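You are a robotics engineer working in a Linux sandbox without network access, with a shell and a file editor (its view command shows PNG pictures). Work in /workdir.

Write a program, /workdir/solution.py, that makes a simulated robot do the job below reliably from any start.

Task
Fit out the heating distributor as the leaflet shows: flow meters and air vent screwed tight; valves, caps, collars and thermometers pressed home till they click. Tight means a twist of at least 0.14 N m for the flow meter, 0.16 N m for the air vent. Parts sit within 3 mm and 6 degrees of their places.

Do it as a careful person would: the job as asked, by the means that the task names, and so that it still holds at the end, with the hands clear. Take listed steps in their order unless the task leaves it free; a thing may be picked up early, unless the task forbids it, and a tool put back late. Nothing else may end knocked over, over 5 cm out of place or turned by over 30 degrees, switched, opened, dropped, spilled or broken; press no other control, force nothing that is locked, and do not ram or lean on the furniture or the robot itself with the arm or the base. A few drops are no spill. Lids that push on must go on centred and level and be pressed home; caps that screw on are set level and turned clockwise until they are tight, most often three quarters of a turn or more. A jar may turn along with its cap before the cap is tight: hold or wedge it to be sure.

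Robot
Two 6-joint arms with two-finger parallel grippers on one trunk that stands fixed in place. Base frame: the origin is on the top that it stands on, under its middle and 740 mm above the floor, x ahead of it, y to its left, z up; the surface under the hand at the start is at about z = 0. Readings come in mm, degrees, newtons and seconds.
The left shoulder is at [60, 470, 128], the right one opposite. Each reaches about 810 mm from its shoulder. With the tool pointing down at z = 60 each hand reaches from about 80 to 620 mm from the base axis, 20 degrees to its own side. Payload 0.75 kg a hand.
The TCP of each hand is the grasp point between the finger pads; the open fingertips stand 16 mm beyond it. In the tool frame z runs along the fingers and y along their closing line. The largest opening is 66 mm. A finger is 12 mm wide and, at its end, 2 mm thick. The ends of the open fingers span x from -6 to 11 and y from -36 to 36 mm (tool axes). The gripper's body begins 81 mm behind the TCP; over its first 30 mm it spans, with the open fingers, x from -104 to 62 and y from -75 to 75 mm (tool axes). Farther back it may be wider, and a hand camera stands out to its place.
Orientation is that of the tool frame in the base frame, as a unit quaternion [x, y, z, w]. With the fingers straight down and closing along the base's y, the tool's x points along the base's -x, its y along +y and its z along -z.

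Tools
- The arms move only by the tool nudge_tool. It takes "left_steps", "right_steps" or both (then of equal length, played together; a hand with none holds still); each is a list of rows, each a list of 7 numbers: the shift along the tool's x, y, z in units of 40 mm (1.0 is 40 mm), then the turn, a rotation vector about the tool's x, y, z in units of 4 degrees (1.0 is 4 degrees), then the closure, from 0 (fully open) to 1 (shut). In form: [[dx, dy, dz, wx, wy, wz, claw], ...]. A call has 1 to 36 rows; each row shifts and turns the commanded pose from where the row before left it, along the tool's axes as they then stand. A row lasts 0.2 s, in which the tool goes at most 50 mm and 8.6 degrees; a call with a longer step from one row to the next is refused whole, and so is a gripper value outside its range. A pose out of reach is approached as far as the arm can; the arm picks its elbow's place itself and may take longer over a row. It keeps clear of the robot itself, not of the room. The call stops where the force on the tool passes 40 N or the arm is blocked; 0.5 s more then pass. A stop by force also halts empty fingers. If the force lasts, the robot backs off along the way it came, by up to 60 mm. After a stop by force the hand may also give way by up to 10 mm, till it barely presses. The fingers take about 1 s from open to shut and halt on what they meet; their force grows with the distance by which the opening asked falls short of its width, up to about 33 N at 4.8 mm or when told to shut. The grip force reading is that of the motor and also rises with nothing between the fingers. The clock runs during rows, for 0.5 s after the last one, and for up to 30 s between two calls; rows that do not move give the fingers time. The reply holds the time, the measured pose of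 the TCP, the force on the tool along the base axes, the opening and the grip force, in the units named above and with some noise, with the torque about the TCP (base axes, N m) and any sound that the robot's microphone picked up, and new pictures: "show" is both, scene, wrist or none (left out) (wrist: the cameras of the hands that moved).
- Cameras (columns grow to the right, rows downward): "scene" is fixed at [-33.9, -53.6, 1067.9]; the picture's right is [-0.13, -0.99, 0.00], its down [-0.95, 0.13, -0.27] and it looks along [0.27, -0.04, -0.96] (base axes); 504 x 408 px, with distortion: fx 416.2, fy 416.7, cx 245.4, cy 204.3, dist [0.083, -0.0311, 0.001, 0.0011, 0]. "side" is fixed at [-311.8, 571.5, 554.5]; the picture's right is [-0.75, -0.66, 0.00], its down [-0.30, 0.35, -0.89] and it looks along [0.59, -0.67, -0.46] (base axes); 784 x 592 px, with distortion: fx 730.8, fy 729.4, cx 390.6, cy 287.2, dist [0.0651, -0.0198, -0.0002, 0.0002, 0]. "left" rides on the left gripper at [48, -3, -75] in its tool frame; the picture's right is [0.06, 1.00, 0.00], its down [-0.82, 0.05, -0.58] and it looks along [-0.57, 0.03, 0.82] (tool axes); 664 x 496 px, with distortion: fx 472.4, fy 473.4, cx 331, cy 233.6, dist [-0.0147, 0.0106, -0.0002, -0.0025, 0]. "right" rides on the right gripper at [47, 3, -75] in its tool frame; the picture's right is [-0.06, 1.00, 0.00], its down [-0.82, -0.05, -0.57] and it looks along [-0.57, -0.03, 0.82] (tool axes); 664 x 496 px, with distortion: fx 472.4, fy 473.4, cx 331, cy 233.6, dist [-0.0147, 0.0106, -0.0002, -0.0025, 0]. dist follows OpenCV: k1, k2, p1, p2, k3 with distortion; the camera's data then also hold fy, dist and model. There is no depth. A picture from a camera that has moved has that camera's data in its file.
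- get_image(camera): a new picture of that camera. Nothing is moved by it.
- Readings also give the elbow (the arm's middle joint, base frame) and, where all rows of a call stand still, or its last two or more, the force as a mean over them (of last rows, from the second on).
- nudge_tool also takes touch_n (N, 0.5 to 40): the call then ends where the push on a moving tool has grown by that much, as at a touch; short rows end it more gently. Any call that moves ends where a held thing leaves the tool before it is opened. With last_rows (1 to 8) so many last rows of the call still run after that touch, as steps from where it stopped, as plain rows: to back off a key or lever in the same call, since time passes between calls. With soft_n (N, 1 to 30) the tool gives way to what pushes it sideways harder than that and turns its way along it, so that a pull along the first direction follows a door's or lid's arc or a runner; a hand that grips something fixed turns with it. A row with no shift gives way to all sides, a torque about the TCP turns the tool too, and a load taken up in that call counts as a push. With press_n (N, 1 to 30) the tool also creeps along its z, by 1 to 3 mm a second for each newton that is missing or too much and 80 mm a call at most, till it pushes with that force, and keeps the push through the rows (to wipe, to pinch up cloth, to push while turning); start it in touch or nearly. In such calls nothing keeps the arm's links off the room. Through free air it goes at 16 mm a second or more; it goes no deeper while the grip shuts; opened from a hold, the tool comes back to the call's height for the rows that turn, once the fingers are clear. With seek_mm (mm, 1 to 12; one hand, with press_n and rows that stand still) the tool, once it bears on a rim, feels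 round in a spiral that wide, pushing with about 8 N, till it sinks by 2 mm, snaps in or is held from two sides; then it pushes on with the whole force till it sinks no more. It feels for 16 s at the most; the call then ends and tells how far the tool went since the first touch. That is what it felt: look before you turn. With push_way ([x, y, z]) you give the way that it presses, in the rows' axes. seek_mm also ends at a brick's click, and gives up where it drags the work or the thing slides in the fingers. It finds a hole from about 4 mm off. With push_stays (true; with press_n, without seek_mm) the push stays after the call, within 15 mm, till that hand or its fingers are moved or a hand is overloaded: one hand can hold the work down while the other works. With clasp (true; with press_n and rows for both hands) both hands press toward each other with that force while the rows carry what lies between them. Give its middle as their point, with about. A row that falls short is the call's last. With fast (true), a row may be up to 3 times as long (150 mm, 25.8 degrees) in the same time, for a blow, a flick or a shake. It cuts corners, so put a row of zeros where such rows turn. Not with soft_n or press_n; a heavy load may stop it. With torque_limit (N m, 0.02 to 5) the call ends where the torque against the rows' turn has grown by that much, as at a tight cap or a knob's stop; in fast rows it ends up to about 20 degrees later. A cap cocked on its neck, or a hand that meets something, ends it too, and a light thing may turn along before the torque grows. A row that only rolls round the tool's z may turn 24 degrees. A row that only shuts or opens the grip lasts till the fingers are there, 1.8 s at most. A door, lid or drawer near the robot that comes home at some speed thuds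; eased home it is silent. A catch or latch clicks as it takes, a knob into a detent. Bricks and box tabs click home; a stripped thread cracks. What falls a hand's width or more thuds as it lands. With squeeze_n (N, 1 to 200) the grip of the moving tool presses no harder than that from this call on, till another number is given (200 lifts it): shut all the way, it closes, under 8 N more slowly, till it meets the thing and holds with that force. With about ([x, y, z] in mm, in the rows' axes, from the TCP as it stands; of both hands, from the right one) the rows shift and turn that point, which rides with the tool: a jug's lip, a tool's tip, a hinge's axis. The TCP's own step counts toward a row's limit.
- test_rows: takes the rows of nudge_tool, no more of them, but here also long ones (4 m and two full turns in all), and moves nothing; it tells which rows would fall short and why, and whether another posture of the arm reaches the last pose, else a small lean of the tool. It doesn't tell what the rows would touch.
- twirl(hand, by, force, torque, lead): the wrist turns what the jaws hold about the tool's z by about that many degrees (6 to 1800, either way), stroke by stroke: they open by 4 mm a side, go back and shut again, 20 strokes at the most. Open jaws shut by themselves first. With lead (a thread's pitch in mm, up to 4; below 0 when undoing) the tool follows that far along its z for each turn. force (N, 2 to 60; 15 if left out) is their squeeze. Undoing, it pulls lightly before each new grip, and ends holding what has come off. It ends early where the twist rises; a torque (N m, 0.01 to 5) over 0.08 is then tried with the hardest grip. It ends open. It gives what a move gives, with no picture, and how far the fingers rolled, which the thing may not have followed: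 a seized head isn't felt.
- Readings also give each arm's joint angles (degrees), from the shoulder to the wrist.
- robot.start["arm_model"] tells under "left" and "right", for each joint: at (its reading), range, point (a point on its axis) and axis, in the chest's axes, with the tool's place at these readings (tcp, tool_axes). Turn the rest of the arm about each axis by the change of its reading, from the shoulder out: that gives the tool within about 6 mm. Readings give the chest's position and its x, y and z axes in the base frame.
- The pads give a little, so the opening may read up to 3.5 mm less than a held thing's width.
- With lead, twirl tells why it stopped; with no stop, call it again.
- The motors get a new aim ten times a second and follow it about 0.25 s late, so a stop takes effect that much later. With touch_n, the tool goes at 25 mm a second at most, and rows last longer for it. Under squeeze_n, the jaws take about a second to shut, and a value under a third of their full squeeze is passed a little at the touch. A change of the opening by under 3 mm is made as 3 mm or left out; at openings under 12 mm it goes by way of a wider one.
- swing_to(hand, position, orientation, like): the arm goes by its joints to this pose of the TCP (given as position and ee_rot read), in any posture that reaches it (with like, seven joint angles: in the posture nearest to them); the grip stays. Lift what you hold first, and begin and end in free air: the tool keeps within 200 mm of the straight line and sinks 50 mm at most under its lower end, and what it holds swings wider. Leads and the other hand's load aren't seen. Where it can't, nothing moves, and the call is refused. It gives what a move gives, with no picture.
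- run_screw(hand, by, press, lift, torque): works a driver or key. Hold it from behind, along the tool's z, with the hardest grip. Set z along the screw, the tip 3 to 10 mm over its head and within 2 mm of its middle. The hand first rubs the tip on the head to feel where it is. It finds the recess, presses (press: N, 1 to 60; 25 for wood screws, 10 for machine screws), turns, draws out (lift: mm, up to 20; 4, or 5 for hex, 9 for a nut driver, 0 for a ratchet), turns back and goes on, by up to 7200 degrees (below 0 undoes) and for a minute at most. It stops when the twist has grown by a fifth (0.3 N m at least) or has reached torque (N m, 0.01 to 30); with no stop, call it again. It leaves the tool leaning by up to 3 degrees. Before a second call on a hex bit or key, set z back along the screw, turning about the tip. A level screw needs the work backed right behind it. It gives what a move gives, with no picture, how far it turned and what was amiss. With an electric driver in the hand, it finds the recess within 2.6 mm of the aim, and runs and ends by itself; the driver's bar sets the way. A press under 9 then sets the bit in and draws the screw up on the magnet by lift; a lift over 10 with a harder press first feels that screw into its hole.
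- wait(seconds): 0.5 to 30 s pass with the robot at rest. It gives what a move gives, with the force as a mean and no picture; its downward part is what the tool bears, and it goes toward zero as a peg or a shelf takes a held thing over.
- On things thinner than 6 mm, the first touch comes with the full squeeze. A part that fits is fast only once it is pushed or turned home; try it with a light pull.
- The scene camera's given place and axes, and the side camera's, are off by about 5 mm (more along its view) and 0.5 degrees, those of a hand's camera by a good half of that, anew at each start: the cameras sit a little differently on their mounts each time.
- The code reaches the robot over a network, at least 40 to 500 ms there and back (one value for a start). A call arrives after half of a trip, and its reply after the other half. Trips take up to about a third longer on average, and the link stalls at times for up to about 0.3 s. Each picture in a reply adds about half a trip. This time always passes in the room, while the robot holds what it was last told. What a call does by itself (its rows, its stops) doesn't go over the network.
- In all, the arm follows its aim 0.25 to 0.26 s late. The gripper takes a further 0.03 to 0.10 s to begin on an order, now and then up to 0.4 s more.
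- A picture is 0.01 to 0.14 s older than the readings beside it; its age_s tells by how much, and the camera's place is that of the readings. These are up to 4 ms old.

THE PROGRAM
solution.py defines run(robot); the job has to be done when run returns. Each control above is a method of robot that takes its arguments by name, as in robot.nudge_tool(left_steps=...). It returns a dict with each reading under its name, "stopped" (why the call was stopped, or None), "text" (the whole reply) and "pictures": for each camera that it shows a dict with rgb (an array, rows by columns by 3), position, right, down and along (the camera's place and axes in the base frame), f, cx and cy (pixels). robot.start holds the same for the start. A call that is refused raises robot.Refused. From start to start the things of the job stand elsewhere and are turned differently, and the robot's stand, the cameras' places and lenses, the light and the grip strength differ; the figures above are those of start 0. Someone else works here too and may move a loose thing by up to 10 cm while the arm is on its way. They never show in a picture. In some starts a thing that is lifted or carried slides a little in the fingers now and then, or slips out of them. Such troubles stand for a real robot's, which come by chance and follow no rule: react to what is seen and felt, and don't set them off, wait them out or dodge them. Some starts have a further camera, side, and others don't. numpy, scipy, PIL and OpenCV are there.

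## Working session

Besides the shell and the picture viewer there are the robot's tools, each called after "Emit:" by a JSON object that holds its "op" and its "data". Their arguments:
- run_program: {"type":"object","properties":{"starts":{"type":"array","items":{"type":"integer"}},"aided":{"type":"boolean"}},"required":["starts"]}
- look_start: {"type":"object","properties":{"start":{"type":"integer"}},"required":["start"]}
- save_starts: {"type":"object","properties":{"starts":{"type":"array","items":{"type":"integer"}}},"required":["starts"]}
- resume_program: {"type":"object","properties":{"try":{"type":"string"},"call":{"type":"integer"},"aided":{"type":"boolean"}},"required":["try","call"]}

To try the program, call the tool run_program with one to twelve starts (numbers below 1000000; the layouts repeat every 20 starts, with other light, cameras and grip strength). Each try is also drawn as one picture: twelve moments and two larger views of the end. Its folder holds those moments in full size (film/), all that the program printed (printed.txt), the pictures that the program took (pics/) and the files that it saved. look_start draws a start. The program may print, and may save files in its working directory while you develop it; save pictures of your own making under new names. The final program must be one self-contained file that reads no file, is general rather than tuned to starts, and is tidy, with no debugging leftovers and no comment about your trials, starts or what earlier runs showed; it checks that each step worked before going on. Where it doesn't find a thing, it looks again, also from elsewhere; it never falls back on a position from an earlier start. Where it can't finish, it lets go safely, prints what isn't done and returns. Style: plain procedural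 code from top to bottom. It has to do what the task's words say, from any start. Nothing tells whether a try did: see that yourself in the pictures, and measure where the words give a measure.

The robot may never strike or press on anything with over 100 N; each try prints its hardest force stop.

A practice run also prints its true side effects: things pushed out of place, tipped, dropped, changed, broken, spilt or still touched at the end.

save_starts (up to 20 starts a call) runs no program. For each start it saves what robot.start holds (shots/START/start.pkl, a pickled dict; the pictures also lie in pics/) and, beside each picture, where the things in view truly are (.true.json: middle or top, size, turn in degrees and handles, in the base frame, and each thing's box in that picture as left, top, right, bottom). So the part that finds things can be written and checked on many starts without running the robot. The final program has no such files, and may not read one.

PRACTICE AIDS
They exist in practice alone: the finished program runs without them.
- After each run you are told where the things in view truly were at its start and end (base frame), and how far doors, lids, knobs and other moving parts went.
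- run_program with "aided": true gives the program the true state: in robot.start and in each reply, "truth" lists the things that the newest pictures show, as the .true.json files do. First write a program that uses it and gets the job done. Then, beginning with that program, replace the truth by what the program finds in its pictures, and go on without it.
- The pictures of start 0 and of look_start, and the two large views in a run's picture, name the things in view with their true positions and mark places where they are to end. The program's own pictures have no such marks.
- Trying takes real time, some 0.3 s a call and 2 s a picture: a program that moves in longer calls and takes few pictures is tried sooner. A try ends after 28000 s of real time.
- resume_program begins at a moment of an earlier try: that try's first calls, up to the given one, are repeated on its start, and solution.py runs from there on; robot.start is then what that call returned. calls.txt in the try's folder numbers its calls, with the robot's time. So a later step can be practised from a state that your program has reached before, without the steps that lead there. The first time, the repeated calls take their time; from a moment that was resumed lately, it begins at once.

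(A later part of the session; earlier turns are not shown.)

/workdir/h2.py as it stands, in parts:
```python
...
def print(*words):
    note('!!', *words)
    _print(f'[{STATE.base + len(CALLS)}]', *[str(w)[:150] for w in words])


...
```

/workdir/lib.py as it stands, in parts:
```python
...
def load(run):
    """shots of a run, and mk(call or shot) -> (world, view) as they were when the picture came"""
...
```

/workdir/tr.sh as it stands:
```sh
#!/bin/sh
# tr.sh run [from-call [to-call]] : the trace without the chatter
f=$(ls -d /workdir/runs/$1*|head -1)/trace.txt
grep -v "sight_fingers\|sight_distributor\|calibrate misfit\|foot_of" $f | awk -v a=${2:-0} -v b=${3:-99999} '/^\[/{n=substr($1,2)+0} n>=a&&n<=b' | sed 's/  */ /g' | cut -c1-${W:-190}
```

Emit:
{"op": "run_program", "data": {"starts": [52,53,54,55,56,57,58,59], "aided": true}}

```text
start 52: the program ran to its end; ended at 2822 s after 420 calls; force stops 0; side effects: none; picture: runs/026_start52/film.png
truly, at the start (base frame, mm): heating distributor middle [316.0, -55.0, 47.0], turned -91.0 degrees; valve insert middle [330.0, 343.0, 21.0], turned -90.0 degrees; valve cap middle [260.0, 343.0, 18.0], turned -90.0 degrees; flow meter middle [316.0, -266.0, 16.0], turned -57.0 degrees; locking collar middle [243.0, -279.0, 10.0], turned -157.0 degrees; valve insert middle [315.0, 162.0, 16.0], turned -102.0 degrees; valve cap middle [260.0, 265.0, 18.0], turned -90.0 degrees; flow meter middle [303.0, -323.0, 16.0], turned 172.0 degrees; locking collar middle [258.0, -381.0, 10.0], turned 82.0 degrees; valve insert middle [273.0, 206.0, 16.0], turned 66.0 degrees; valve cap middle [250.0, 154.0, 18.0], turned 22.0 degrees; flow meter middle [330.0, -443.0, 37.0], turned -90.0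 degrees; locking collar middle [260.0, -443.0, 10.0], turned -90.0 degrees; air vent middle [400.0, -443.0, 37.0], turned -90.0 degrees; red thermometer middle [400.0, -287.0, 23.0], turned -90.0 degrees; blue thermometer middle [400.0, 265.0, 23.0], turned -90.0 degrees
truly, at the end (base frame, mm): heating distributor middle [315.0, -56.0, 47.0], turned -91.0 degrees; valve insert middle [275.0, -61.0, 89.0], turned -108.0 degrees; valve cap middle [271.0, 311.0, 18.0], turned -97.0 degrees; flow meter middle [355.0, -62.0, 111.0], turned 10.0 degrees; locking collar middle [242.0, -278.0, 10.0], turned -157.0 degrees; valve insert middle [276.0, -5.0, 89.0], turned 82.0 degrees; valve cap middle [260.0, 264.0, 18.0], turned -90.0 degrees; flow meter middle [356.0, -6.0, 111.0], turned 89.0 degrees; locking collar middle [256.0, -380.0, 10.0], turned 82.0 degrees; valve insert middle [274.0, -117.0, 89.0], turned 70.0 degrees; valve cap middle [373.0, 323.0, 18.0], turned 51.0 degrees; flow meter middle [354.0, -118.0, 111.0], turned -72.0 degrees; locking collar middle [283.0, -419.0, 10.0], turned -88.0 degrees; air vent middle [354.0, -174.0, 109.0], turned -38.0 degrees; red thermometer middle [399.0, -286.0, 23.0], turned -87.0 degrees; blue thermometer middle [400.0, 264.0, 23.0], turned -90.0 degrees
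[39] Setback: test drop
[80] Setback: test drop
[144] Setback: test drop
[231] Setback: test drop
[272] Setback: test drop
[316] Setback: test drop
[357] Setback: test drop
[420] left []
calls 420 sim 2821 wall 6656 cpu 1533

start 53: the program ran to its end; ended at 5030 s after 670 calls; force stops 0; side effects: mf meter0 on the floor; picture: runs/026_start53/film.png
truly, at the start (base frame, mm): heating distributor middle [315.0, 55.0, 47.0], turned -89.0 degrees; valve insert middle [330.0, 443.0, 21.0], turned -90.0 degrees; valve cap middle [260.0, 443.0, 18.0], turned -90.0 degrees; flow meter middle [370.0, -248.0, 16.0], turned 115.0 degrees; locking collar middle [248.0, -183.0, 10.0], turned 100.0 degrees; valve insert middle [253.0, 311.0, 16.0], turned 135.0 degrees; valve cap middle [370.0, 282.0, 18.0], turned -117.0 degrees; flow meter middle [304.0, -232.0, 16.0], turned -141.0 degrees; locking collar middle [232.0, -250.0, 10.0], turned 134.0 degrees; valve insert middle [315.0, 393.0, 16.0], turned 165.0 degrees; valve cap middle [253.0, 252.0, 18.0], turned -175.0 degrees; flow meter middle [330.0, -343.0, 37.0], turned -90.0 degrees; locking collar middle [260.0, -343.0, 10.0], turned -90.0 degrees; air vent middle [400.0, -343.0, 37.0], turned -90.0 degrees; red thermometer middle [400.0, -187.0, 23.0], turned -90.0 degrees; blue thermometer middle [400.0, 365.0, 23.0], turned -90.0 degrees
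truly, at the end (base frame, mm): heating distributor middle [315.0, 55.0, 47.0], turned -89.0 degrees; valve insert middle [274.0, 104.0, 89.0], turned -134.0 degrees; valve cap middle [260.0, 443.0, 18.0], turned -90.0 degrees; locking collar middle [250.0, -182.0, 10.0], turned 100.0 degrees; valve insert middle [276.0, -8.0, 89.0], turned -172.0 degrees; valve cap middle [370.0, 282.0, 18.0], turned -117.0 degrees; flow meter middle [356.0, -6.0, 111.0], turned 179.0 degrees; locking collar middle [233.0, -249.0, 10.0], turned 134.0 degrees; valve insert middle [426.0, 376.0, 20.0], turned -57.0 degrees; valve cap middle [281.0, 275.0, 18.0], turned -171.0 degrees; flow meter middle [375.0, -76.0, 12.0], turned 152.0 degrees; locking collar middle [261.0, -342.0, 10.0], turned -90.0 degrees; air vent middle [358.0, -62.0, 109.0], turned -177.0 degrees; red thermometer middle [402.0, -187.0, 23.0], turned -79.0 degrees; blue thermometer middle [400.0, 365.0, 23.0], turned -50.0 degrees; plant bay light switch middle [460.0, -505.0, 344.0], turned to 18.0 degrees (shut 0.0, open 18.0)
truly, parts that move: plant bay light switch turns from 0 (shut) to 18 (open) degrees: 18 at the start, 18 to 18 on the way, 18 at the end
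[39] Setback: test drop
[69] Setback: test drop
[109] FAILED: no flow meter is to be found
[120] Setback: test drop
[172] Setback: test drop
[226] Setback: test drop
[281] Setback: no way to take the valve insert
[322] Setback: no way to take the valve insert
[363] Setback: no way to take the valve insert
[404] Setback: no way to take the valve insert
[445] Setback: no way to take the valve insert
[486] Setback: no way to take the valve insert
[527] Setback: no way to take the valve insert
[568] Setback: no way to take the valve insert
[609] Setback: no way to take the valve insert
[650] Setback: no way to take the valve insert
[650] FAILED: the valve insert could not be fitted
[670] left ['flow meter', 'flow meter', 'valve insert']
calls 670 sim 5030 wall 10096 cpu 2742

start 54: the program ran to its end; ended at 2382 s after 399 calls; force stops 0; side effects: none; picture: runs/026_start54/film.png
truly, at the start (base frame, mm): heating distributor middle [294.0, -9.0, 47.0], turned -88.0 degrees; valve insert middle [336.0, 402.0, 21.0], turned -92.0 degrees; valve cap middle [266.0, 404.0, 18.0], turned -92.0 degrees; flow meter middle [330.0, -237.0, 37.0], turned -90.0 degrees; locking collar middle [232.0, -233.0, 10.0], turned 12.0 degrees; valve insert middle [375.0, 240.0, 15.0], turned -73.0 degrees; valve cap middle [273.0, 265.0, 18.0], turned 82.0 degrees; flow meter middle [307.0, -287.0, 16.0], turned -154.0 degrees; locking collar middle [255.0, -293.0, 10.0], turned -43.0 degrees; valve insert middle [227.0, 217.0, 15.0], turned 119.0 degrees; valve cap middle [374.0, 268.0, 18.0], turned 91.0 degrees; flow meter middle [330.0, -393.0, 37.0], turned -90.0 degrees; locking collar middle [260.0, -393.0, 10.0], turned -90.0 degrees; air vent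 middle [400.0, -393.0, 37.0], turned -90.0 degrees; red thermometer middle [400.0, -237.0, 23.0], turned -90.0 degrees; blue thermometer middle [404.0, 322.0, 23.0], turned -92.0 degrees
truly, at the end (base frame, mm): heating distributor middle [294.0, -9.0, 47.0], turned -88.0 degrees; valve insert middle [254.0, -17.0, 89.0], turned -177.0 degrees; valve cap middle [293.0, 380.0, 18.0], turned -90.0 degrees; flow meter middle [336.0, -70.0, 111.0], turned -82.0 degrees; locking collar middle [232.0, -233.0, 10.0], turned 12.0 degrees; valve insert middle [256.0, -73.0, 89.0], turned -15.0 degrees; valve cap middle [273.0, 265.0, 18.0], turned 82.0 degrees; flow meter middle [306.0, -18.0, 12.0], turned -165.0 degrees; locking collar middle [255.0, -293.0, 10.0], turned -42.0 degrees; valve insert middle [252.0, 39.0, 89.0], turned 130.0 degrees; valve cap middle [263.0, 326.0, 18.0], turned -155.0 degrees; flow meter middle [334.0, -14.0, 111.0], turned -74.0 degrees; locking collar middle [282.0, -370.0, 10.0], turned -89.0 degrees; air vent middle [337.0, -126.0, 109.0], turned 162.0 degrees; red thermometer middle [400.0, -237.0, 23.0], turned -90.0 degrees; blue thermometer middle [404.0, 322.0, 23.0], turned -92.0 degrees
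[40] Setback: test drop
[67] Setback: test drop
[146] Setback: test drop
[187] FAILED: no flow meter is to be found
[198] Setback: test drop
[241] Setback: test drop
[283] Setback: test drop
[347] Setback: test drop
[399] left ['flow meter']
calls 399 sim 2382 wall 5321 cpu 1112

start 55: the program ran to its end; ended at 2006 s after 368 calls; force stops 1, the hardest at 40 N; side effects: none; picture: runs/026_start55/film.png
truly, at the start (base frame, mm): heating distributor middle [306.0, 4.0, 47.0], turned -89.0 degrees; valve insert middle [337.0, 395.0, 21.0], turned -90.0 degrees; valve cap middle [267.0, 396.0, 18.0], turned -90.0 degrees; flow meter middle [312.0, -253.0, 16.0], turned 139.0 degrees; locking collar middle [260.0, -237.0, 10.0], turned -90.0 degrees; valve insert middle [359.0, 303.0, 15.0], turned 3.0 degrees; valve cap middle [254.0, 297.0, 18.0], turned -93.0 degrees; flow meter middle [364.0, -346.0, 16.0], turned 132.0 degrees; locking collar middle [260.0, -315.0, 10.0], turned -90.0 degrees; valve insert middle [393.0, 254.0, 16.0], turned -12.0 degrees; valve cap middle [266.0, 240.0, 18.0], turned -90.0 degrees; flow meter middle [330.0, -393.0, 37.0], turned -90.0 degrees; locking collar middle [260.0, -393.0, 10.0], turned -90.0 degrees; air vent middle [400.0, -393.0, 37.0], turned -90.0 degrees; red thermometer middle [400.0, -237.0, 23.0], turned -90.0 degrees; blue thermometer middle [407.0, 317.0, 23.0], turned -90.0 degrees
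truly, at the end (base frame, mm): heating distributor middle [306.0, 4.0, 47.0], turned -89.0 degrees; valve insert middle [267.0, -59.0, 89.0], turned -128.0 degrees; valve cap middle [281.0, 365.0, 18.0], turned -98.0 degrees; flow meter middle [346.0, 54.0, 111.0], turned -156.0 degrees; locking collar middle [260.0, -238.0, 10.0], turned -90.0 degrees; valve insert middle [266.0, 53.0, 89.0], turned 82.0 degrees; valve cap middle [255.0, 296.0, 18.0], turned -93.0 degrees; flow meter middle [346.0, -2.0, 111.0], turned 80.0 degrees; locking collar middle [259.0, -316.0, 10.0], turned -90.0 degrees; valve insert middle [266.0, -3.0, 89.0], turned -172.0 degrees; valve cap middle [266.0, 239.0, 18.0], turned -91.0 degrees; flow meter middle [347.0, -58.0, 111.0], turned -62.0 degrees; locking collar middle [279.0, -375.0, 10.0], turned -86.0 degrees; air vent middle [348.0, -114.0, 109.0], turned -20.0 degrees; red thermometer middle [399.0, -239.0, 23.0], turned -87.0 degrees; blue thermometer middle [407.0, 316.0, 23.0], turned -90.0 degrees
[41] Setback: test drop
[75] Setback: test drop
[122] Setback: test drop
[159] Setback: test drop
[201] Setback: test drop
[239] Setback: test drop
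[297] Setback: test drop
[319] Setback: no free way
[361] drag setback the arm was stopped: stopped in row 10 (right hand): the force on the tool passed its limit at 40 N (the readings are from after the stop); the comman
[368] left []
calls 368 sim 2006 wall 4738 cpu 981

start 56: the program ran to its end; ended at 4778 s after 649 calls; force stops 0; side effects: none; picture: runs/026_start56/film.png
truly, at the start (base frame, mm): heating distributor middle [300.0, 10.0, 47.0], turned -90.0 degrees; valve insert middle [330.0, 393.0, 21.0], turned -90.0 degrees; valve cap middle [260.0, 393.0, 18.0], turned -90.0 degrees; flow meter middle [346.0, -270.0, 16.0], turned -133.0 degrees; locking collar middle [304.0, -336.0, 10.0], turned 129.0 degrees; valve insert middle [266.0, 212.0, 16.0], turned 108.0 degrees; valve cap middle [245.0, 295.0, 18.0], turned 163.0 degrees; flow meter middle [336.0, -188.0, 19.0], turned 152.0 degrees; locking collar middle [238.0, -340.0, 10.0], turned -15.0 degrees; valve insert middle [310.0, 210.0, 16.0], turned 92.0 degrees; valve cap middle [332.0, 271.0, 18.0], turned 104.0 degrees; flow meter middle [327.0, -390.0, 37.0], turned -89.0 degrees; locking collar middle [257.0, -392.0, 10.0], turned -89.0 degrees; air vent middle [397.0, -388.0, 37.0], turned -89.0 degrees; red thermometer middle [393.0, -232.0, 23.0], turned -89.0 degrees; blue thermometer middle [400.0, 315.0, 23.0], turned -90.0 degrees
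truly, at the end (base frame, mm): heating distributor middle [299.0, 6.0, 47.0], turned -92.0 degrees; valve insert middle [259.0, 1.0, 89.0], turned -134.0 degrees; valve cap middle [278.0, 362.0, 18.0], turned -81.0 degrees; flow meter middle [313.0, -90.0, 13.0], turned -5.0 degrees; locking collar middle [304.0, -336.0, 10.0], turned 129.0 degrees; valve insert middle [260.0, 57.0, 89.0], turned 31.0 degrees; valve cap middle [245.0, 295.0, 18.0], turned 163.0 degrees; flow meter middle [337.0, -57.0, 111.0], turned -104.0 degrees; locking collar middle [238.0, -340.0, 10.0], turned -16.0 degrees; valve insert middle [257.0, -55.0, 89.0], turned 2.0 degrees; valve cap middle [332.0, 271.0, 18.0], turned 104.0 degrees; flow meter middle [293.0, -77.0, 46.0], turned -63.0 degrees; locking collar middle [257.0, -392.0, 10.0], turned -89.0 degrees; air vent middle [335.0, -113.0, 109.0], turned -11.0 degrees; red thermometer middle [393.0, -232.0, 23.0], turned -89.0 degrees; blue thermometer middle [401.0, 315.0, 23.0], turned -90.0 degrees
[39] Setback: test drop
[90] Setback: test drop
[101] Setback: no way to take the flow meter
[142] Setback: no way to take the flow meter
[183] Setback: no way to take the flow meter
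[224] Setback: no way to take the flow meter
[265] Setback: no way to take the flow meter
[306] Setback: no way to take the flow meter
[347] Setback: no way to take the flow meter
[388] Setback: no way to take the flow meter
[429] Setback: no way to take the flow meter
[429] FAILED: the flow meter could not be fitted
[440] Setback: test drop
[481] Setback: test drop
[535] Setback: test drop
[590] Setback: test drop
[649] left ['flow meter', 'flow meter']
calls 649 sim 4778 wall 9893 cpu 2553

start 57: the program ran to its end; ended at 5119 s after 645 calls; force stops 0; side effects: none; picture: runs/026_start57/film.png
truly, at the start (base frame, mm): heating distributor middle [306.0, -56.0, 47.0], turned -87.0 degrees; valve insert middle [332.0, 355.0, 21.0], turned -89.0 degrees; valve cap middle [262.0, 354.0, 18.0], turned -89.0 degrees; flow meter middle [345.0, -320.0, 16.0], turned 172.0 degrees; locking collar middle [291.0, -276.0, 10.0], turned 64.0 degrees; valve insert middle [317.0, 170.0, 16.0], turned -20.0 degrees; valve cap middle [263.0, 276.0, 18.0], turned -89.0 degrees; flow meter middle [330.0, -365.0, 37.0], turned -90.0 degrees; locking collar middle [280.0, -363.0, 10.0], turned 119.0 degrees; valve insert middle [344.0, 238.0, 16.0], turned -96.0 degrees; valve cap middle [273.0, 226.0, 18.0], turned -5.0 degrees; flow meter middle [330.0, -443.0, 37.0], turned -90.0 degrees; locking collar middle [260.0, -443.0, 10.0], turned -90.0 degrees; air vent middle [400.0, -443.0, 37.0], turned -90.0 degrees; red thermometer middle [400.0, -287.0, 23.0], turned -90.0 degrees; blue thermometer middle [403.0, 278.0, 23.0], turned -89.0 degrees
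truly, at the end (base frame, mm): heating distributor middle [305.0, -57.0, 47.0], turned -88.0 degrees; valve insert middle [407.0, 474.0, 12.0], turned -90.0 degrees; valve cap middle [262.0, 354.0, 18.0], turned -89.0 degrees; flow meter middle [348.0, -117.0, 111.0], turned 114.0 degrees; locking collar middle [290.0, -276.0, 10.0], turned 63.0 degrees; valve insert middle [263.0, -9.0, 89.0], turned 61.0 degrees; valve cap middle [297.0, 276.0, 18.0], turned -91.0 degrees; flow meter middle [493.0, -131.0, 12.0], turned -57.0 degrees; locking collar middle [279.0, -363.0, 10.0], turned 119.0 degrees; valve insert middle [268.0, -121.0, 89.0], turned -102.0 degrees; valve cap middle [273.0, 225.0, 18.0], turned -5.0 degrees; flow meter middle [346.0, -61.0, 111.0], turned 70.0 degrees; locking collar middle [259.0, -443.0, 10.0], turned -90.0 degrees; air vent middle [350.0, -173.0, 109.0], turned -21.0 degrees; red thermometer middle [399.0, -287.0, 23.0], turned -90.0 degrees; blue thermometer middle [404.0, 279.0, 23.0], turned -88.0 degrees
[50] Setback: test drop
[92] Setback: test drop
[122] Setback: test drop
[162] Setback: no way to take the flow meter
[203] Setback: no way to take the flow meter
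[239] Setback: no way to take the flow meter
[281] Setback: no way to take the flow meter
[293] Setback: no way to take the flow meter
[329] Setback: no way to take the flow meter
[371] Setback: no way to take the flow meter
[412] Setback: no way to take the flow meter
[453] Setback: no way to take the flow meter
[453] FAILED: the flow meter could not be fitted
[464] Setback: test drop
[494] Setback: test drop
[534] Setback: test drop
[591] Setback: test drop
[605] Setback: no room to put the part down
[609] Setback: no room to put the part down
[612] Setback: no room to put the part down
[615] Setback: no room to put the part down
[618] Setback: no room to put the part down
[621] Setback: no room to put the part down
[624] Setback: no room to put the part down
[627] Setback: no room to put the part down
[630] Setback: no room to put the part down
[630] FAILED: the valve insert could not be fitted
[644] Setback: no room to put the part down
[645] left ['flow meter', 'valve insert']
calls 645 sim 5119 wall 10540 cpu 2974

start 58: the program ran to its end; ended at 7517 s after 936 calls; force stops 0; side effects: none; picture: runs/026_start58/film.png
truly, at the start (base frame, mm): heating distributor middle [309.0, 7.0, 47.0], turned -87.0 degrees; valve insert middle [336.0, 396.0, 21.0], turned -91.0 degrees; valve cap middle [266.0, 397.0, 18.0], turned -91.0 degrees; flow meter middle [371.0, -343.0, 16.0], turned 18.0 degrees; locking collar middle [254.0, -209.0, 10.0], turned -54.0 degrees; valve insert middle [376.0, 249.0, 16.0], turned 29.0 degrees; valve cap middle [245.0, 316.0, 18.0], turned 27.0 degrees; flow meter middle [318.0, -353.0, 16.0], turned -61.0 degrees; locking collar middle [261.0, -294.0, 10.0], turned -52.0 degrees; valve insert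 middle [283.0, 279.0, 16.0], turned -78.0 degrees; valve cap middle [263.0, 241.0, 18.0], turned -91.0 degrees; flow meter middle [330.0, -393.0, 37.0], turned -90.0 degrees; locking collar middle [260.0, -393.0, 10.0], turned -90.0 degrees; air vent middle [400.0, -393.0, 37.0], turned -90.0 degrees; red thermometer middle [400.0, -237.0, 23.0], turned -90.0 degrees; blue thermometer middle [405.0, 317.0, 23.0], turned -91.0 degrees
truly, at the end (base frame, mm): heating distributor middle [309.0, 7.0, 47.0], turned -87.0 degrees; valve insert middle [313.0, 112.0, 11.0], turned 129.0 degrees; valve cap middle [279.0, 358.0, 18.0], turned -95.0 degrees; flow meter middle [353.0, -53.0, 111.0], turned -44.0 degrees; locking collar middle [254.0, -209.0, 10.0], turned -54.0 degrees; valve insert middle [266.0, 55.0, 89.0], turned 120.0 degrees; valve cap middle [245.0, 308.0, 18.0], turned 27.0 degrees; flow meter middle [509.0, -178.0, 12.0], turned 175.0 degrees; locking collar middle [261.0, -294.0, 10.0], turned -52.0 degrees; valve insert middle [273.0, -57.0, 89.0], turned -32.0 degrees; valve cap middle [256.0, 236.0, 18.0], turned -87.0 degrees; flow meter middle [463.0, -87.0, 12.0], turned 7.0 degrees; locking collar middle [283.0, -369.0, 10.0], turned -87.0 degrees; air vent middle [356.0, -109.0, 109.0], turned 13.0 degrees; red thermometer middle [400.0, -237.0, 23.0], turned -90.0 degrees; blue thermometer middle [405.0, 311.0, 23.0], turned -90.0 degrees
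[50] Setback: test drop
[80] Setback: test drop
[94] Setback: no way to take the flow meter
[136] Setback: no way to take the flow meter
[177] Setback: no way to take the flow meter
[218] Setback: no way to take the flow meter
[259] Setback: no way to take the flow meter
[300] Setback: no way to take the flow meter
[312] Setback: no way to take the flow meter
[353] Setback: no way to take the flow meter
[394] Setback: no way to take the flow meter
[394] FAILED: the flow meter could not be fitted
[404] Setback: test drop
[446] Setback: test drop
[498] Setback: test drop
[547] Setback: the fingers did not get the valve insert
[588] Setback: no way to take the valve insert
[629] Setback: no way to take the valve insert
[670] Setback: no way to take the valve insert
[711] Setback: no way to take the valve insert
[752] Setback: no way to take the valve insert
[793] Setback: no way to take the valve insert
[834] Setback: no way to take the valve insert
[875] Setback: no way to take the valve insert
[916] Setback: no way to take the valve insert
[916] FAILED: the valve insert could not be fitted
[936] left ['flow meter', 'flow meter', 'valve insert']
calls 936 sim 7517 wall 14104 cpu 4223

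start 59: the program ran to its end; ended at 5047 s after 682 calls; force stops 0; side effects: none; picture: runs/026_start59/film.png
truly, at the start (base frame, mm): heating distributor middle [290.0, 42.0, 47.0], turned -92.0 degrees; valve insert middle [331.0, 450.0, 21.0], turned -91.0 degrees; valve cap middle [261.0, 451.0, 18.0], turned -91.0 degrees; flow meter middle [341.0, -216.0, 16.0], turned -128.0 degrees; locking collar middle [270.0, -193.0, 10.0], turned 100.0 degrees; valve insert middle [316.0, 346.0, 16.0], turned 122.0 degrees; valve cap middle [247.0, 339.0, 18.0], turned 51.0 degrees; flow meter middle [330.0, -265.0, 37.0], turned -90.0 degrees; locking collar middle [244.0, -272.0, 10.0], turned 98.0 degrees; valve insert middle [360.0, 309.0, 16.0], turned -41.0 degrees; valve cap middle [264.0, 261.0, 18.0], turned -61.0 degrees; flow meter middle [330.0, -343.0, 37.0], turned -90.0 degrees; locking collar middle [260.0, -343.0, 10.0], turned -90.0 degrees; air vent middle [400.0, -343.0, 37.0], turned -90.0 degrees; red thermometer middle [400.0, -187.0, 23.0], turned -90.0 degrees; blue thermometer middle [399.0, 371.0, 23.0], turned -91.0 degrees
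truly, at the end (base frame, mm): heating distributor middle [290.0, 42.0, 47.0], turned -92.0 degrees; valve insert middle [249.0, -19.0, 89.0], turned -98.0 degrees; valve cap middle [286.0, 426.0, 18.0], turned -87.0 degrees; flow meter middle [329.0, -21.0, 111.0], turned -26.0 degrees; locking collar middle [292.0, -207.0, 10.0], turned 93.0 degrees; valve insert middle [250.0, 37.0, 89.0], turned 41.0 degrees; valve cap middle [247.0, 338.0, 18.0], turned 51.0 degrees; flow meter middle [407.0, 6.0, 12.0], turned 2.0 degrees; locking collar middle [243.0, -273.0, 10.0], turned 98.0 degrees; valve insert middle [252.0, 93.0, 89.0], turned -98.0 degrees; valve cap middle [265.0, 260.0, 18.0], turned -61.0 degrees; flow meter middle [330.0, 35.0, 111.0], turned 2.0 degrees; locking collar middle [259.0, -344.0, 10.0], turned -90.0 degrees; air vent middle [327.0, -77.0, 109.0], turned 74.0 degrees; red thermometer middle [400.0, -188.0, 23.0], turned -90.0 degrees; blue thermometer middle [400.0, 371.0, 23.0], turned -91.0 degrees
[51] Setback: test drop
[92] Setback: test drop
[117] Setback: no way to take the flow meter
[157] Setback: no way to take the flow meter
[198] Setback: no way to take the flow meter
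[239] Setback: no way to take the flow meter
[280] Setback: no way to take the flow meter
[321] Setback: no way to take the flow meter
[362] Setback: no way to take the flow meter
[403] Setback: no way to take the flow meter
[444] Setback: no way to take the flow meter
[485] Setback: no way to take the flow meter
[485] FAILED: the flow meter could not be fitted
[494] Setback: the arm was stopped: stopped in row 5 (right hand): the held thing left the tool; the commanded pose is now the measured one
[510] Setback: test drop
[555] Setback: test drop
[594] Setback: test drop
[632] Setback: test drop
[682] left ['flow meter']
calls 682 sim 5047 wall 10571 cpu 2978
```

```bash
cd /workdir; for s in 52 53 54 55 56 57 58 59; do echo == $s; grep -E "TESTDROP|FAILED|DRAG|drag setback" runs/026_start$s/trace.txt | cut -c1-200; done
```

```text
== 52
[38 326s] TESTDROP flow meter at [357.3 -219.8 116.6] 26/44
[79 549s] TESTDROP flow meter at [325.2 -241.8 128.0] 18/38
[143 1199s] TESTDROP flow meter at [348.4 -90.9 266.1] 37/48
[230 1970s] TESTDROP air vent at [401.4 -444.2 73.4] 1/33
[271 2177s] TESTDROP valve insert at [241.1 146.4 75.0] 9/25
[315 2372s] TESTDROP valve insert at [357.9 288.9 79.6] 4/26
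[356 2546s] TESTDROP valve insert at [243.7 156.2 52.8] 0/18
[404 2742s] DRAG cap [257.9 343.4 18.8 82.6 0.2] true valve c [260.0, 343.0, 18.0] 0 ('left', array([0.5, -0.9, 0.0]))
[409 2771s] DRAGGED [269.6 312.1 18.6 89.1 0.3] true valve c [271.0, 311.0, 18.0] 0 
[411 2786s] DRAG collar [258.9 -442.1 10.1 178.8 0.6] true locking [258.0, -442.0, 10.0] 0 ('right', array([0.8, 0.6, 0.0]))
[416 2807s] DRAGGED [284.5 -418.9 10.2 -178.3 0.7] true locking [283.0, -419.0, 10.0] 0 
== 53
[38 312s] TESTDROP flow meter at [403.5 -191.0 119.9] 8/40
[68 454s] TESTDROP flow meter at [387.0 -149.2 173.3] 10/29
[109 859s] !! FAILED: no flow meter is to be found
[119 895s] TESTDROP air vent at [328.5 -94.8 253.6] 21/27
[171 1160s] TESTDROP valve insert at [263.1 297.4 48.8] 8/32
[225 1398s] TESTDROP valve insert at [415.1 328.0 96.9] 12/38
[650 4940s] !! FAILED: the valve insert could not be fitted
[654 4961s] DRAG cap [248.7 252.8 18.5 137.0 0.4] true valve c [253.0, 252.0, 18.0] 0 ('left', array([0.8, 0.6, 0.0]))
[659 4983s] DRAGGED [276.8 275.5 18.5 142.3 0.4] true valve c [281.0, 275.0, 18.0] 0 
[661 4995s] DRAG collar [227.4 -248.7 10.6 -14.8 0.5] true locking [233.0, -249.0, 10.0] 0 ('right', array([0.9, -0.3, 0.0]))
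[666 5015s] DRAGGED [261.2 -261.0 10.6 -14.8 0.5] true locking [233.0, -249.0, 10.0] 0 
== 54
[39 320s] TESTDROP flow meter at [347.8 16.9 198.1] 32/39
[66 444s] TESTDROP flow meter at [338.4 -387.5 68.4] 0/31
[145 1019s] TESTDROP flow meter at [306.8 67.4 245.6] 27/36
[187 1460s] !! FAILED: no flow meter is to be found
[197 1497s] TESTDROP air vent at [413.7 -384.2 107.3] 4/52
[240 1708s] TESTDROP valve insert at [396.8 377.6 77.8] 3/54
[282 1898s] TESTDROP valve insert at [357.5 364.9 70.9] 4/29
[346 2166s] TESTDROP valve insert at [357.8 376.2 44.0] 0/3
[383 2319s] DRAG cap [260.6 409.1 17.1 115.0 0.3] true valve c [266.0, 404.0, 18.0] 0 ('left', array([0.8, -0.6, 0.0]))
[388 2340s] DRAGGED [288.3 385.4 17.5 105.5 0.4] true valve c [293.0, 380.0, 18.0] 0 
[390 2350s] DRAG collar [268.4 -389.0 10.0 173.6 0.2] true locking [260.0, -393.0, 10.0] 0 ('right', array([0.8, 0.6, 0.0]))
[395 2370s] DRAGGED [291.1 -365.7 9.4 175.0 0.3] true locking [282.0, -370.0, 10.0] 0 
== 55
[40 333s] TESTDROP flow meter at [401.6 -107.9 155.9] 39/53
[74 531s] TESTDROP flow meter at [386.7 -247.3 134.7] 9/23
[121 770s] TESTDROP flow meter at [161.2 -210.3 63.4] 2/49
[158 984s] TESTDROP air vent at [398.0 -399.4 66.8] 0/25
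[200 1194s] TESTDROP valve insert at [292.8 87.2 166.9] 23/32
[238 1362s] TESTDROP valve insert at [357.8 352.9 72.4] 3/26
[296 1649s] TESTDROP valve insert at [193.1 34.7 40.4] 0/3
[351 1946s] DRAG cap [273.7 392.9 18.7 141.4 0.6] true valve c [267.0, 396.0, 18.0] 0 ('left', array([0.5, -0.9, 0.0]))
[356 1969s] DRAGGED [287.5 360.8 18.9 141.3 0.5] true valve c [281.0, 365.0, 18.0] 0 
[358 1980s] DRAG collar [255.0 -397.2 11.1 -174.8 0.8] true locking [259.0, -394.0, 10.0] 0 ('right', array([0.8, 0.6, 0.0]))
[361 1994s] !! drag setback the arm was stopped: stopped in row 10 (right hand): the force on the tool passed its limit at 40 N (the readings are from after the stop); the commanded pose is now the me
== 56
[38 324s] TESTDROP flow meter at [325.1 -61.0 266.0] 26/33
[89 561s] TESTDROP flow meter at [301.8 -62.7 331.2] 22/32
[429 3837s] !! FAILED: the flow meter could not be fitted
[439 3874s] TESTDROP air vent at [404.1 -273.8 92.5] 6/14
[480 4068s] TESTDROP valve insert at [277.2 224.3 47.1] 0/35
[534 4290s] TESTDROP valve insert at [204.7 107.7 253.3] 19/37
[589 4527s] TESTDROP valve insert at [407.4 331.5 72.7] 5/30
[638 4722s] DRAG cap [254.7 393.4 18.7 105.5 0.7] true valve c [260.0, 393.0, 18.0] 0 ('left', array([0.5, -0.9, 0.0]))
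[643 4747s] DRAGGED [273.4 362.5 18.7 105.4 0.7] true valve c [278.0, 362.0, 18.0] 0 
[645 4760s] DRAG collar [234.9 -334.4 21.0 -64.8 100.3] true locking [238.0, -340.0, 10.0] 0 None
== 57
[49 353s] TESTDROP flow meter at [277.3 -245.7 100.6] 5/35
[91 553s] TESTDROP flow meter at [337.1 -441.6 69.5] 1/30
[121 718s] TESTDROP flow meter at [392.4 -190.7 176.4] 10/27
[453 4224s] !! FAILED: the flow meter could not be fitted
[463 4269s] TESTDROP air vent at [411.6 -334.2 95.6] 6/14
[493 4410s] TESTDROP valve insert at [320.9 164.9 53.3] 1/31
[533 4594s] TESTDROP valve insert at [354.4 230.9 86.0] 3/38
[590 4822s] TESTDROP valve insert at [348.1 325.4 69.1] 3/29
[630 5035s] !! FAILED: the valve insert could not be fitted
[634 5056s] DRAG cap [261.4 275.1 19.8 162.8 0.4] true valve c [263.0, 276.0, 18.0] 0 ('left', array([1.0, 0.0, 0.0]))
[639 5080s] DRAGGED [295.5 274.8 20.0 159.8 0.4] true valve c [297.0, 276.0, 18.0] 0 
[641 5093s] DRAG collar [292.3 -277.1 8.4 -2.0 0.3] true locking [290.0, -276.0, 10.0] 0 None
== 58
[49 379s] TESTDROP flow meter at [350.4 -118.8 131.9] 17/31
[79 531s] TESTDROP flow meter at [385.7 -175.8 234.3] 13/32
[394 3610s] !! FAILED: the flow meter could not be fitted
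[403 3653s] TESTDROP air vent at [406.8 -389.2 67.2] 0/20
[445 3844s] TESTDROP valve insert at [361.0 200.4 104.1] 11/35
[497 4073s] TESTDROP valve insert at [318.1 121.3 119.6] 14/18
[916 7428s] !! FAILED: the valve insert could not be fitted
[920 7449s] DRAG cap [267.8 392.4 17.4 53.9 0.3] true valve c [266.0, 389.0, 18.0] 0 ('left', array([0.5, -0.9, 0.0]))
[925 7472s] DRAGGED [281.0 361.6 17.4 72.4 0.4] true valve c [279.0, 358.0, 18.0] 0 
[927 7482s] DRAG collar [265.0 -390.5 9.9 -176.5 0.2] true locking [260.0, -393.0, 10.0] 0 ('right', array([0.8, 0.6, 0.0]))
[932 7505s] DRAGGED [289.3 -366.4 9.5 178.1 0.3] true locking [283.0, -369.0, 10.0] 0 
== 59
[50 347s] TESTDROP flow meter at [226.5 -148.0 145.5] 10/39
[91 535s] TESTDROP flow meter at [376.6 -133.6 172.2] 12/27
[485 4250s] !! FAILED: the flow meter could not be fitted
[509 4363s] TESTDROP air vent at [397.3 -339.3 68.2] 1/15
[554 4550s] TESTDROP valve insert at [320.9 342.0 80.9] 4/29
[593 4700s] TESTDROP valve insert at [321.9 184.0 131.1] 16/44
[631 4842s] TESTDROP valve insert at [376.9 212.0 161.2] 13/33
[666 4980s] DRAG cap [259.3 449.4 18.3 154.5 0.3] true valve c [261.0, 450.0, 18.0] 0 ('left', array([0.8, -0.6, 0.0]))
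[671 5006s] DRAGGED [285.3 424.3 18.3 146.2 0.4] true valve c [286.0, 426.0, 18.0] 0 
[673 5016s] DRAG collar [260.6 -189.5 10.3 109.3 0.5] true locking [263.0, -188.0, 10.0] 0 ('right', array([0.8, -0.6, 0.0]))
[678 5033s] DRAGGED [289.7 -207.9 11.0 103.1 0.5] true locking [292.0, -207.0, 10.0] 0 
```

View /workdir/runs/026_start58/film.png

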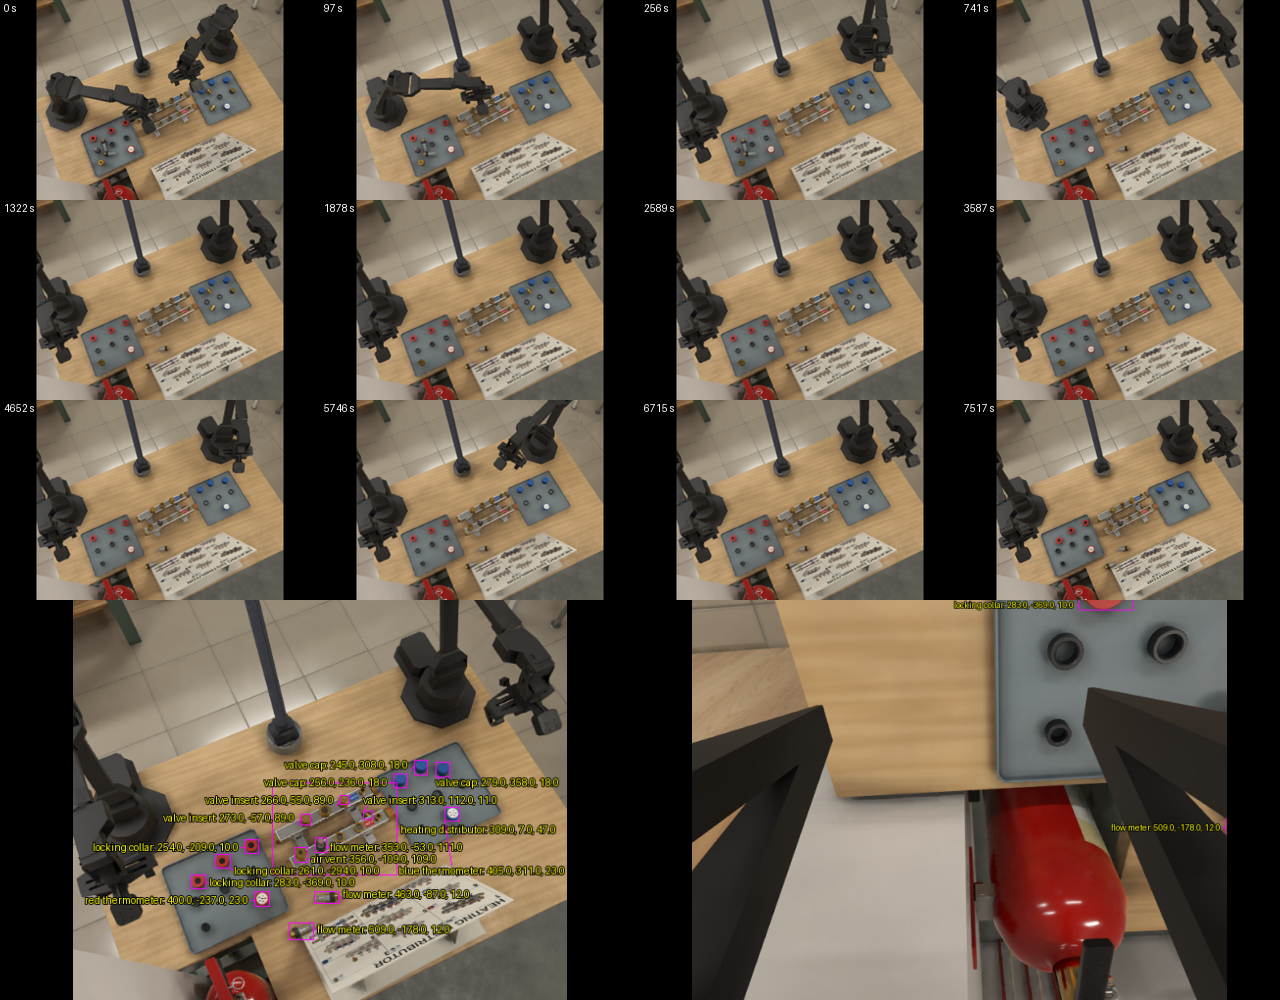

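```bash
cd /workdir; W=210 ./tr.sh 026_start57 585 612 | head -60; echo; W=210 ./tr.sh 026_start53 225 245 | head -40; python - <<'EOF'
import json,glob
print(sorted(glob.glob('shots/*'))[:30])
d=json.load(open(glob.glob('shots/3/pics/*scene.true.json')[0]))
for t in (d if isinstance(d,list) else d['things']): print({k:v for k,v in t.items() if k not in('box',)})
EOF
```

```text
[585 4812s] refit valve insert [330.2 354.0 23.7 -174.3 1.0] q 0.59 c 0.90 true valve i [332.0, 355.0, 21.0] 0
[589 4820s] take gap 22.1 held [9.9 0.0 19.0 -180.0 154.6]
[590 4822s] TESTDROP valve insert at [348.1 325.4 69.1] 3/29
[591 4824s] advance raised Setback('test drop')
[591 4824s] !! Setback: test drop
[591 4824s] relax from [366.4 284.2 90.7] F [-9.7, 5.0, -2.9]
[599 4873s] survey_tray left [330.7 276.3 2.9]
 blue thermometer n [399.5 279.7 25.5 152.0 0.5] q0.73 c0.90
 cap [258.3 353.1 19.2 135.7 0.3] q0.61 c0.98
 cap [260.8 275.1 19.8 153.6 0.4] q0.55 c0.98
 cap [271.4 224.2 19.0 161.6 0.3] q0.54 c0.98
 nest [326.7 354.5 6.2 -0.8 0.2] q0.00 c0.00
 nest [334.7 198.0 6.5 -78.5 0.8] q0.50 c0.60
 nest [331.8 276.7 7.9 -69.2 1.7] q0.49 c0.90
 valve insert [305.2 327.7 20.5 161.3 149.0] q0.59 c0.71
[599 4873s] ## mark 599 valve insert
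[599 4873s] choose valve insert [305.2 327.7 20.5 161.3 149.0] cost 3.2 left {'lean': -135, 'spin': 180, 'station': None, 'lift': 0, 'width': np.float64(22.9), 'gap': np.float64(29.9)} -> None
[600 4884s] choose valve insert [305.8 327.1 21.3 161.5 149.3] cost 2.4 left {'lean': -135, 'spin': 180, 'station': None, 'lift': 0, 'width': np.float64(22.9), 'gap': np.float64(36.9)} -> None
[601 4894s] refit valve insert [305.7 327.0 21.8 161.7 149.4] q 0.66 c 0.78 true valve i [308.0, 328.0, 20.0] 149
[605 4902s] take gap 22.0 held [-0.4 0.0 4.9 0.2 44.9]
[605 4902s] plan_laying None
[605 4902s] advance raised Setback('no room to put the part down')
[605 4902s] !! Setback: no room to put the part down
[605 4902s] relax from [309.3 326.6 40.0] F [1.3, 1.4, -10.7]
[609 4920s] ## mark 609 valve insert
[609 4920s] plan_laying None
[609 4920s] advance raised Setback('no room to put the part down')
[609 4920s] !! Setback: no room to put the part down
[609 4920s] relax from [210.1 -144.2 194.4] F [-2.9, -9.9, -4.2]
[612 4936s] ## mark 612 valve insert
[612 4936s] plan_laying None
[612 4936s] advance raised Setback('no room to put the part down')
[612 4936s] !! Setback: no room to put the part down
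[612 4936s] relax from [210.7 -141.6 194.1] F [0.3, 1.6, 4.9]

[225 1398s] TESTDROP valve insert at [415.1 328.0 96.9] 12/38
[226 1399s] advance raised Setback('test drop')
[226 1399s] !! Setback: test drop
[226 1399s] relax from [408.5 306.0 104.4] F [-6.9, 9.6, -0.2]
[234 1458s] survey_tray left [326.3 364.7 0.4]
 blue thermometer n [395.2 365.1 25.2 -162.3 0.5] q0.74 c0.90
 cap [249.4 251.9 18.0 156.3 0.2] q0.54 c0.98
 cap [367.3 281.3 17.4 119.3 0.3] q0.62 c0.97
 cap [256.9 443.1 17.9 176.2 0.6] q0.70 c0.97
 nest [327.1 286.5 7.5 -114.5 0.5] q0.53 c0.89
 nest [327.1 364.8 7.6 -84.5 0.5] q0.52 c0.87
 valve insert n [325.7 443.0 23.0 -166.0 1.4] q0.55 c0.70
[234 1458s] ## mark 234 valve insert
[234 1458s] choose valve insert [325.7 443.0 23.0 -166.0 1.4] cost 0.2 left {'lean': 15, 'spin': 345, 'station': None, 'lift': 0, 'width': np.float64(22.9), 'gap': np.float64(36.9)} -> (56, 300)
[235 1472s] choose valve insert [326.1 443.1 23.0 -172.6 1.3] cost 0.2 left {'lean': 15, 'spin': 345, 'station': None, 'lift': 0, 'width': np.float64(22.9), 'gap': np.float64(36.9)} -> (56, 300)
[236 1479s] refit valve insert [326.0 442.8 22.7 178.1 1.0] q 0.58 c 0.87 true valve i [330.0, 443.0, 21.0] 0
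[240 1486s] take gap 22.1 held [7.6 0.0 19.9 -178.3 164.8]
[241 1492s] refit valve insert [263.4 104.2 133.3 82.3 0.6] q 0.56 c 0.68 true valve i [269.0, 103.0, 132.0] 1
[241 1492s] sight_held True [7.8 0.1 19.5 -178.0 165.4]
[241 1492s] refit distributor [310.3 49.8 1.3] q 0.53 c 0.83 
[242 1495s] swaying 2
['shots/0', 'shots/1', 'shots/10', 'shots/11', 'shots/12', 'shots/13', 'shots/14', 'shots/15', 'shots/16', 'shots/17', 'shots/18', 'shots/19', 'shots/2', 'shots/3', 'shots/4', 'shots/5', 'shots/6', 'shots/7', 'shots/8', 'shots/9']
{'name': 'heating distributor', 'centre': [301.0, -5.0, 47.0], 'size': [308.0, 155.0, 94.0], 'yaw': -88.0, 'tilt': 0, 'foot_top_z': [0.0, 94.0]}
{'name': 'valve insert', 'centre': [335.0, 394.0, 21.0], 'size': [24.0, 24.0, 34.0], 'yaw': -93.0, 'tilt': 0, 'foot_top_z': [4.0, 38.0]}
{'name': 'valve cap', 'centre': [265.0, 398.0, 18.0], 'size': [32.0, 32.0, 27.0], 'yaw': -93.0, 'tilt': 0, 'foot_top_z': [4.0, 31.0]}
{'name': 'flow meter', 'centre': [234.0, -238.0, 16.0], 'size': [27.0, 27.0, 62.0], 'yaw': 29.0, 'tilt': 99, 'foot_top_z': [-5.0, 36.0]}
{'name': 'locking collar', 'centre': [281.0, -219.0, 10.0], 'size': [33.0, 33.0, 12.0], 'yaw': -166.0, 'tilt': 0, 'foot_top_z': [4.0, 16.0]}
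{'name': 'valve insert', 'centre': [368.0, 263.0, 15.0], 'size': [24.0, 24.0, 34.0], 'yaw': 35.0, 'tilt': 81, 'foot_top_z': [-1.0, 32.0]}
{'name': 'valve cap', 'centre': [261.0, 320.0, 18.0], 'size': [32.0, 32.0, 27.0], 'yaw': -93.0, 'tilt': 0, 'foot_top_z': [4.0, 31.0]}
{'name': 'flow meter', 'centre': [352.0, -342.0, 16.0], 'size': [27.0, 27.0, 62.0], 'yaw': 49.0, 'tilt': 99, 'foot_top_z': [-5.0, 36.0]}
{'name': 'locking collar', 'centre': [255.0, -344.0, 10.0], 'size': [33.0, 33.0, 12.0], 'yaw': 84.0, 'tilt': 0, 'foot_top_z': [4.0, 16.0]}
{'name': 'valve insert', 'centre': [319.0, 350.0, 15.0], 'size': [24.0, 24.0, 34.0], 'yaw': 41.0, 'tilt': 81, 'foot_top_z': [-4.0, 34.0]}
{'name': 'valve cap', 'centre': [252.0, 264.0, 18.0], 'size': [32.0, 32.0, 27.0], 'yaw': 5.0, 'tilt': 0, 'foot_top_z': [4.0, 31.0]}
{'name': 'flow meter', 'centre': [330.0, -393.0, 37.0], 'size': [27.0, 27.0, 62.0], 'yaw': -90.0, 'tilt': 0, 'foot_top_z': [6.0, 68.0]}
{'name': 'locking collar', 'centre': [260.0, -393.0, 10.0], 'size': [33.0, 33.0, 12.0], 'yaw': -90.0, 'tilt': 0, 'foot_top_z': [4.0, 16.0]}
{'name': 'air vent', 'centre': [400.0, -393.0, 37.0], 'size': [30.0, 30.0, 61.0], 'yaw': -90.0, 'tilt': 0, 'foot_top_z': [6.0, 67.0]}
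{'name': 'red thermometer', 'centre': [400.0, -237.0, 23.0], 'size': [36.0, 36.0, 33.0], 'yaw': -90.0, 'tilt': 0, 'foot_top_z': [6.0, 39.0]}
{'name': 'blue thermometer', 'centre': [401.0, 313.0, 23.0], 'size': [36.0, 36.0, 33.0], 'yaw': -93.0, 'tilt': 0, 'foot_top_z': [6.0, 39.0]}
```

```bash
cd /workdir; python - <<'EOF'
import cv2,glob,numpy as np
ims=[]
for s in range(20):
    f=glob.glob(f'shots/{s}/pics/*scene.png')
    if f:
        im=cv2.imread(f[0]);im=im[:300];im=cv2.resize(im,(378,225));cv2.putText(im,str(s),(5,20),0,0.7,(0,255,255),2);ims.append(im)
while len(ims)%4: ims.append(ims[0]*0)
cv2.imwrite('v/a.png',np.vstack([np.hstack(ims[i:i+4]) for i in range(0,len(ims),4)]))
EOF
```

```text
(no output)
```

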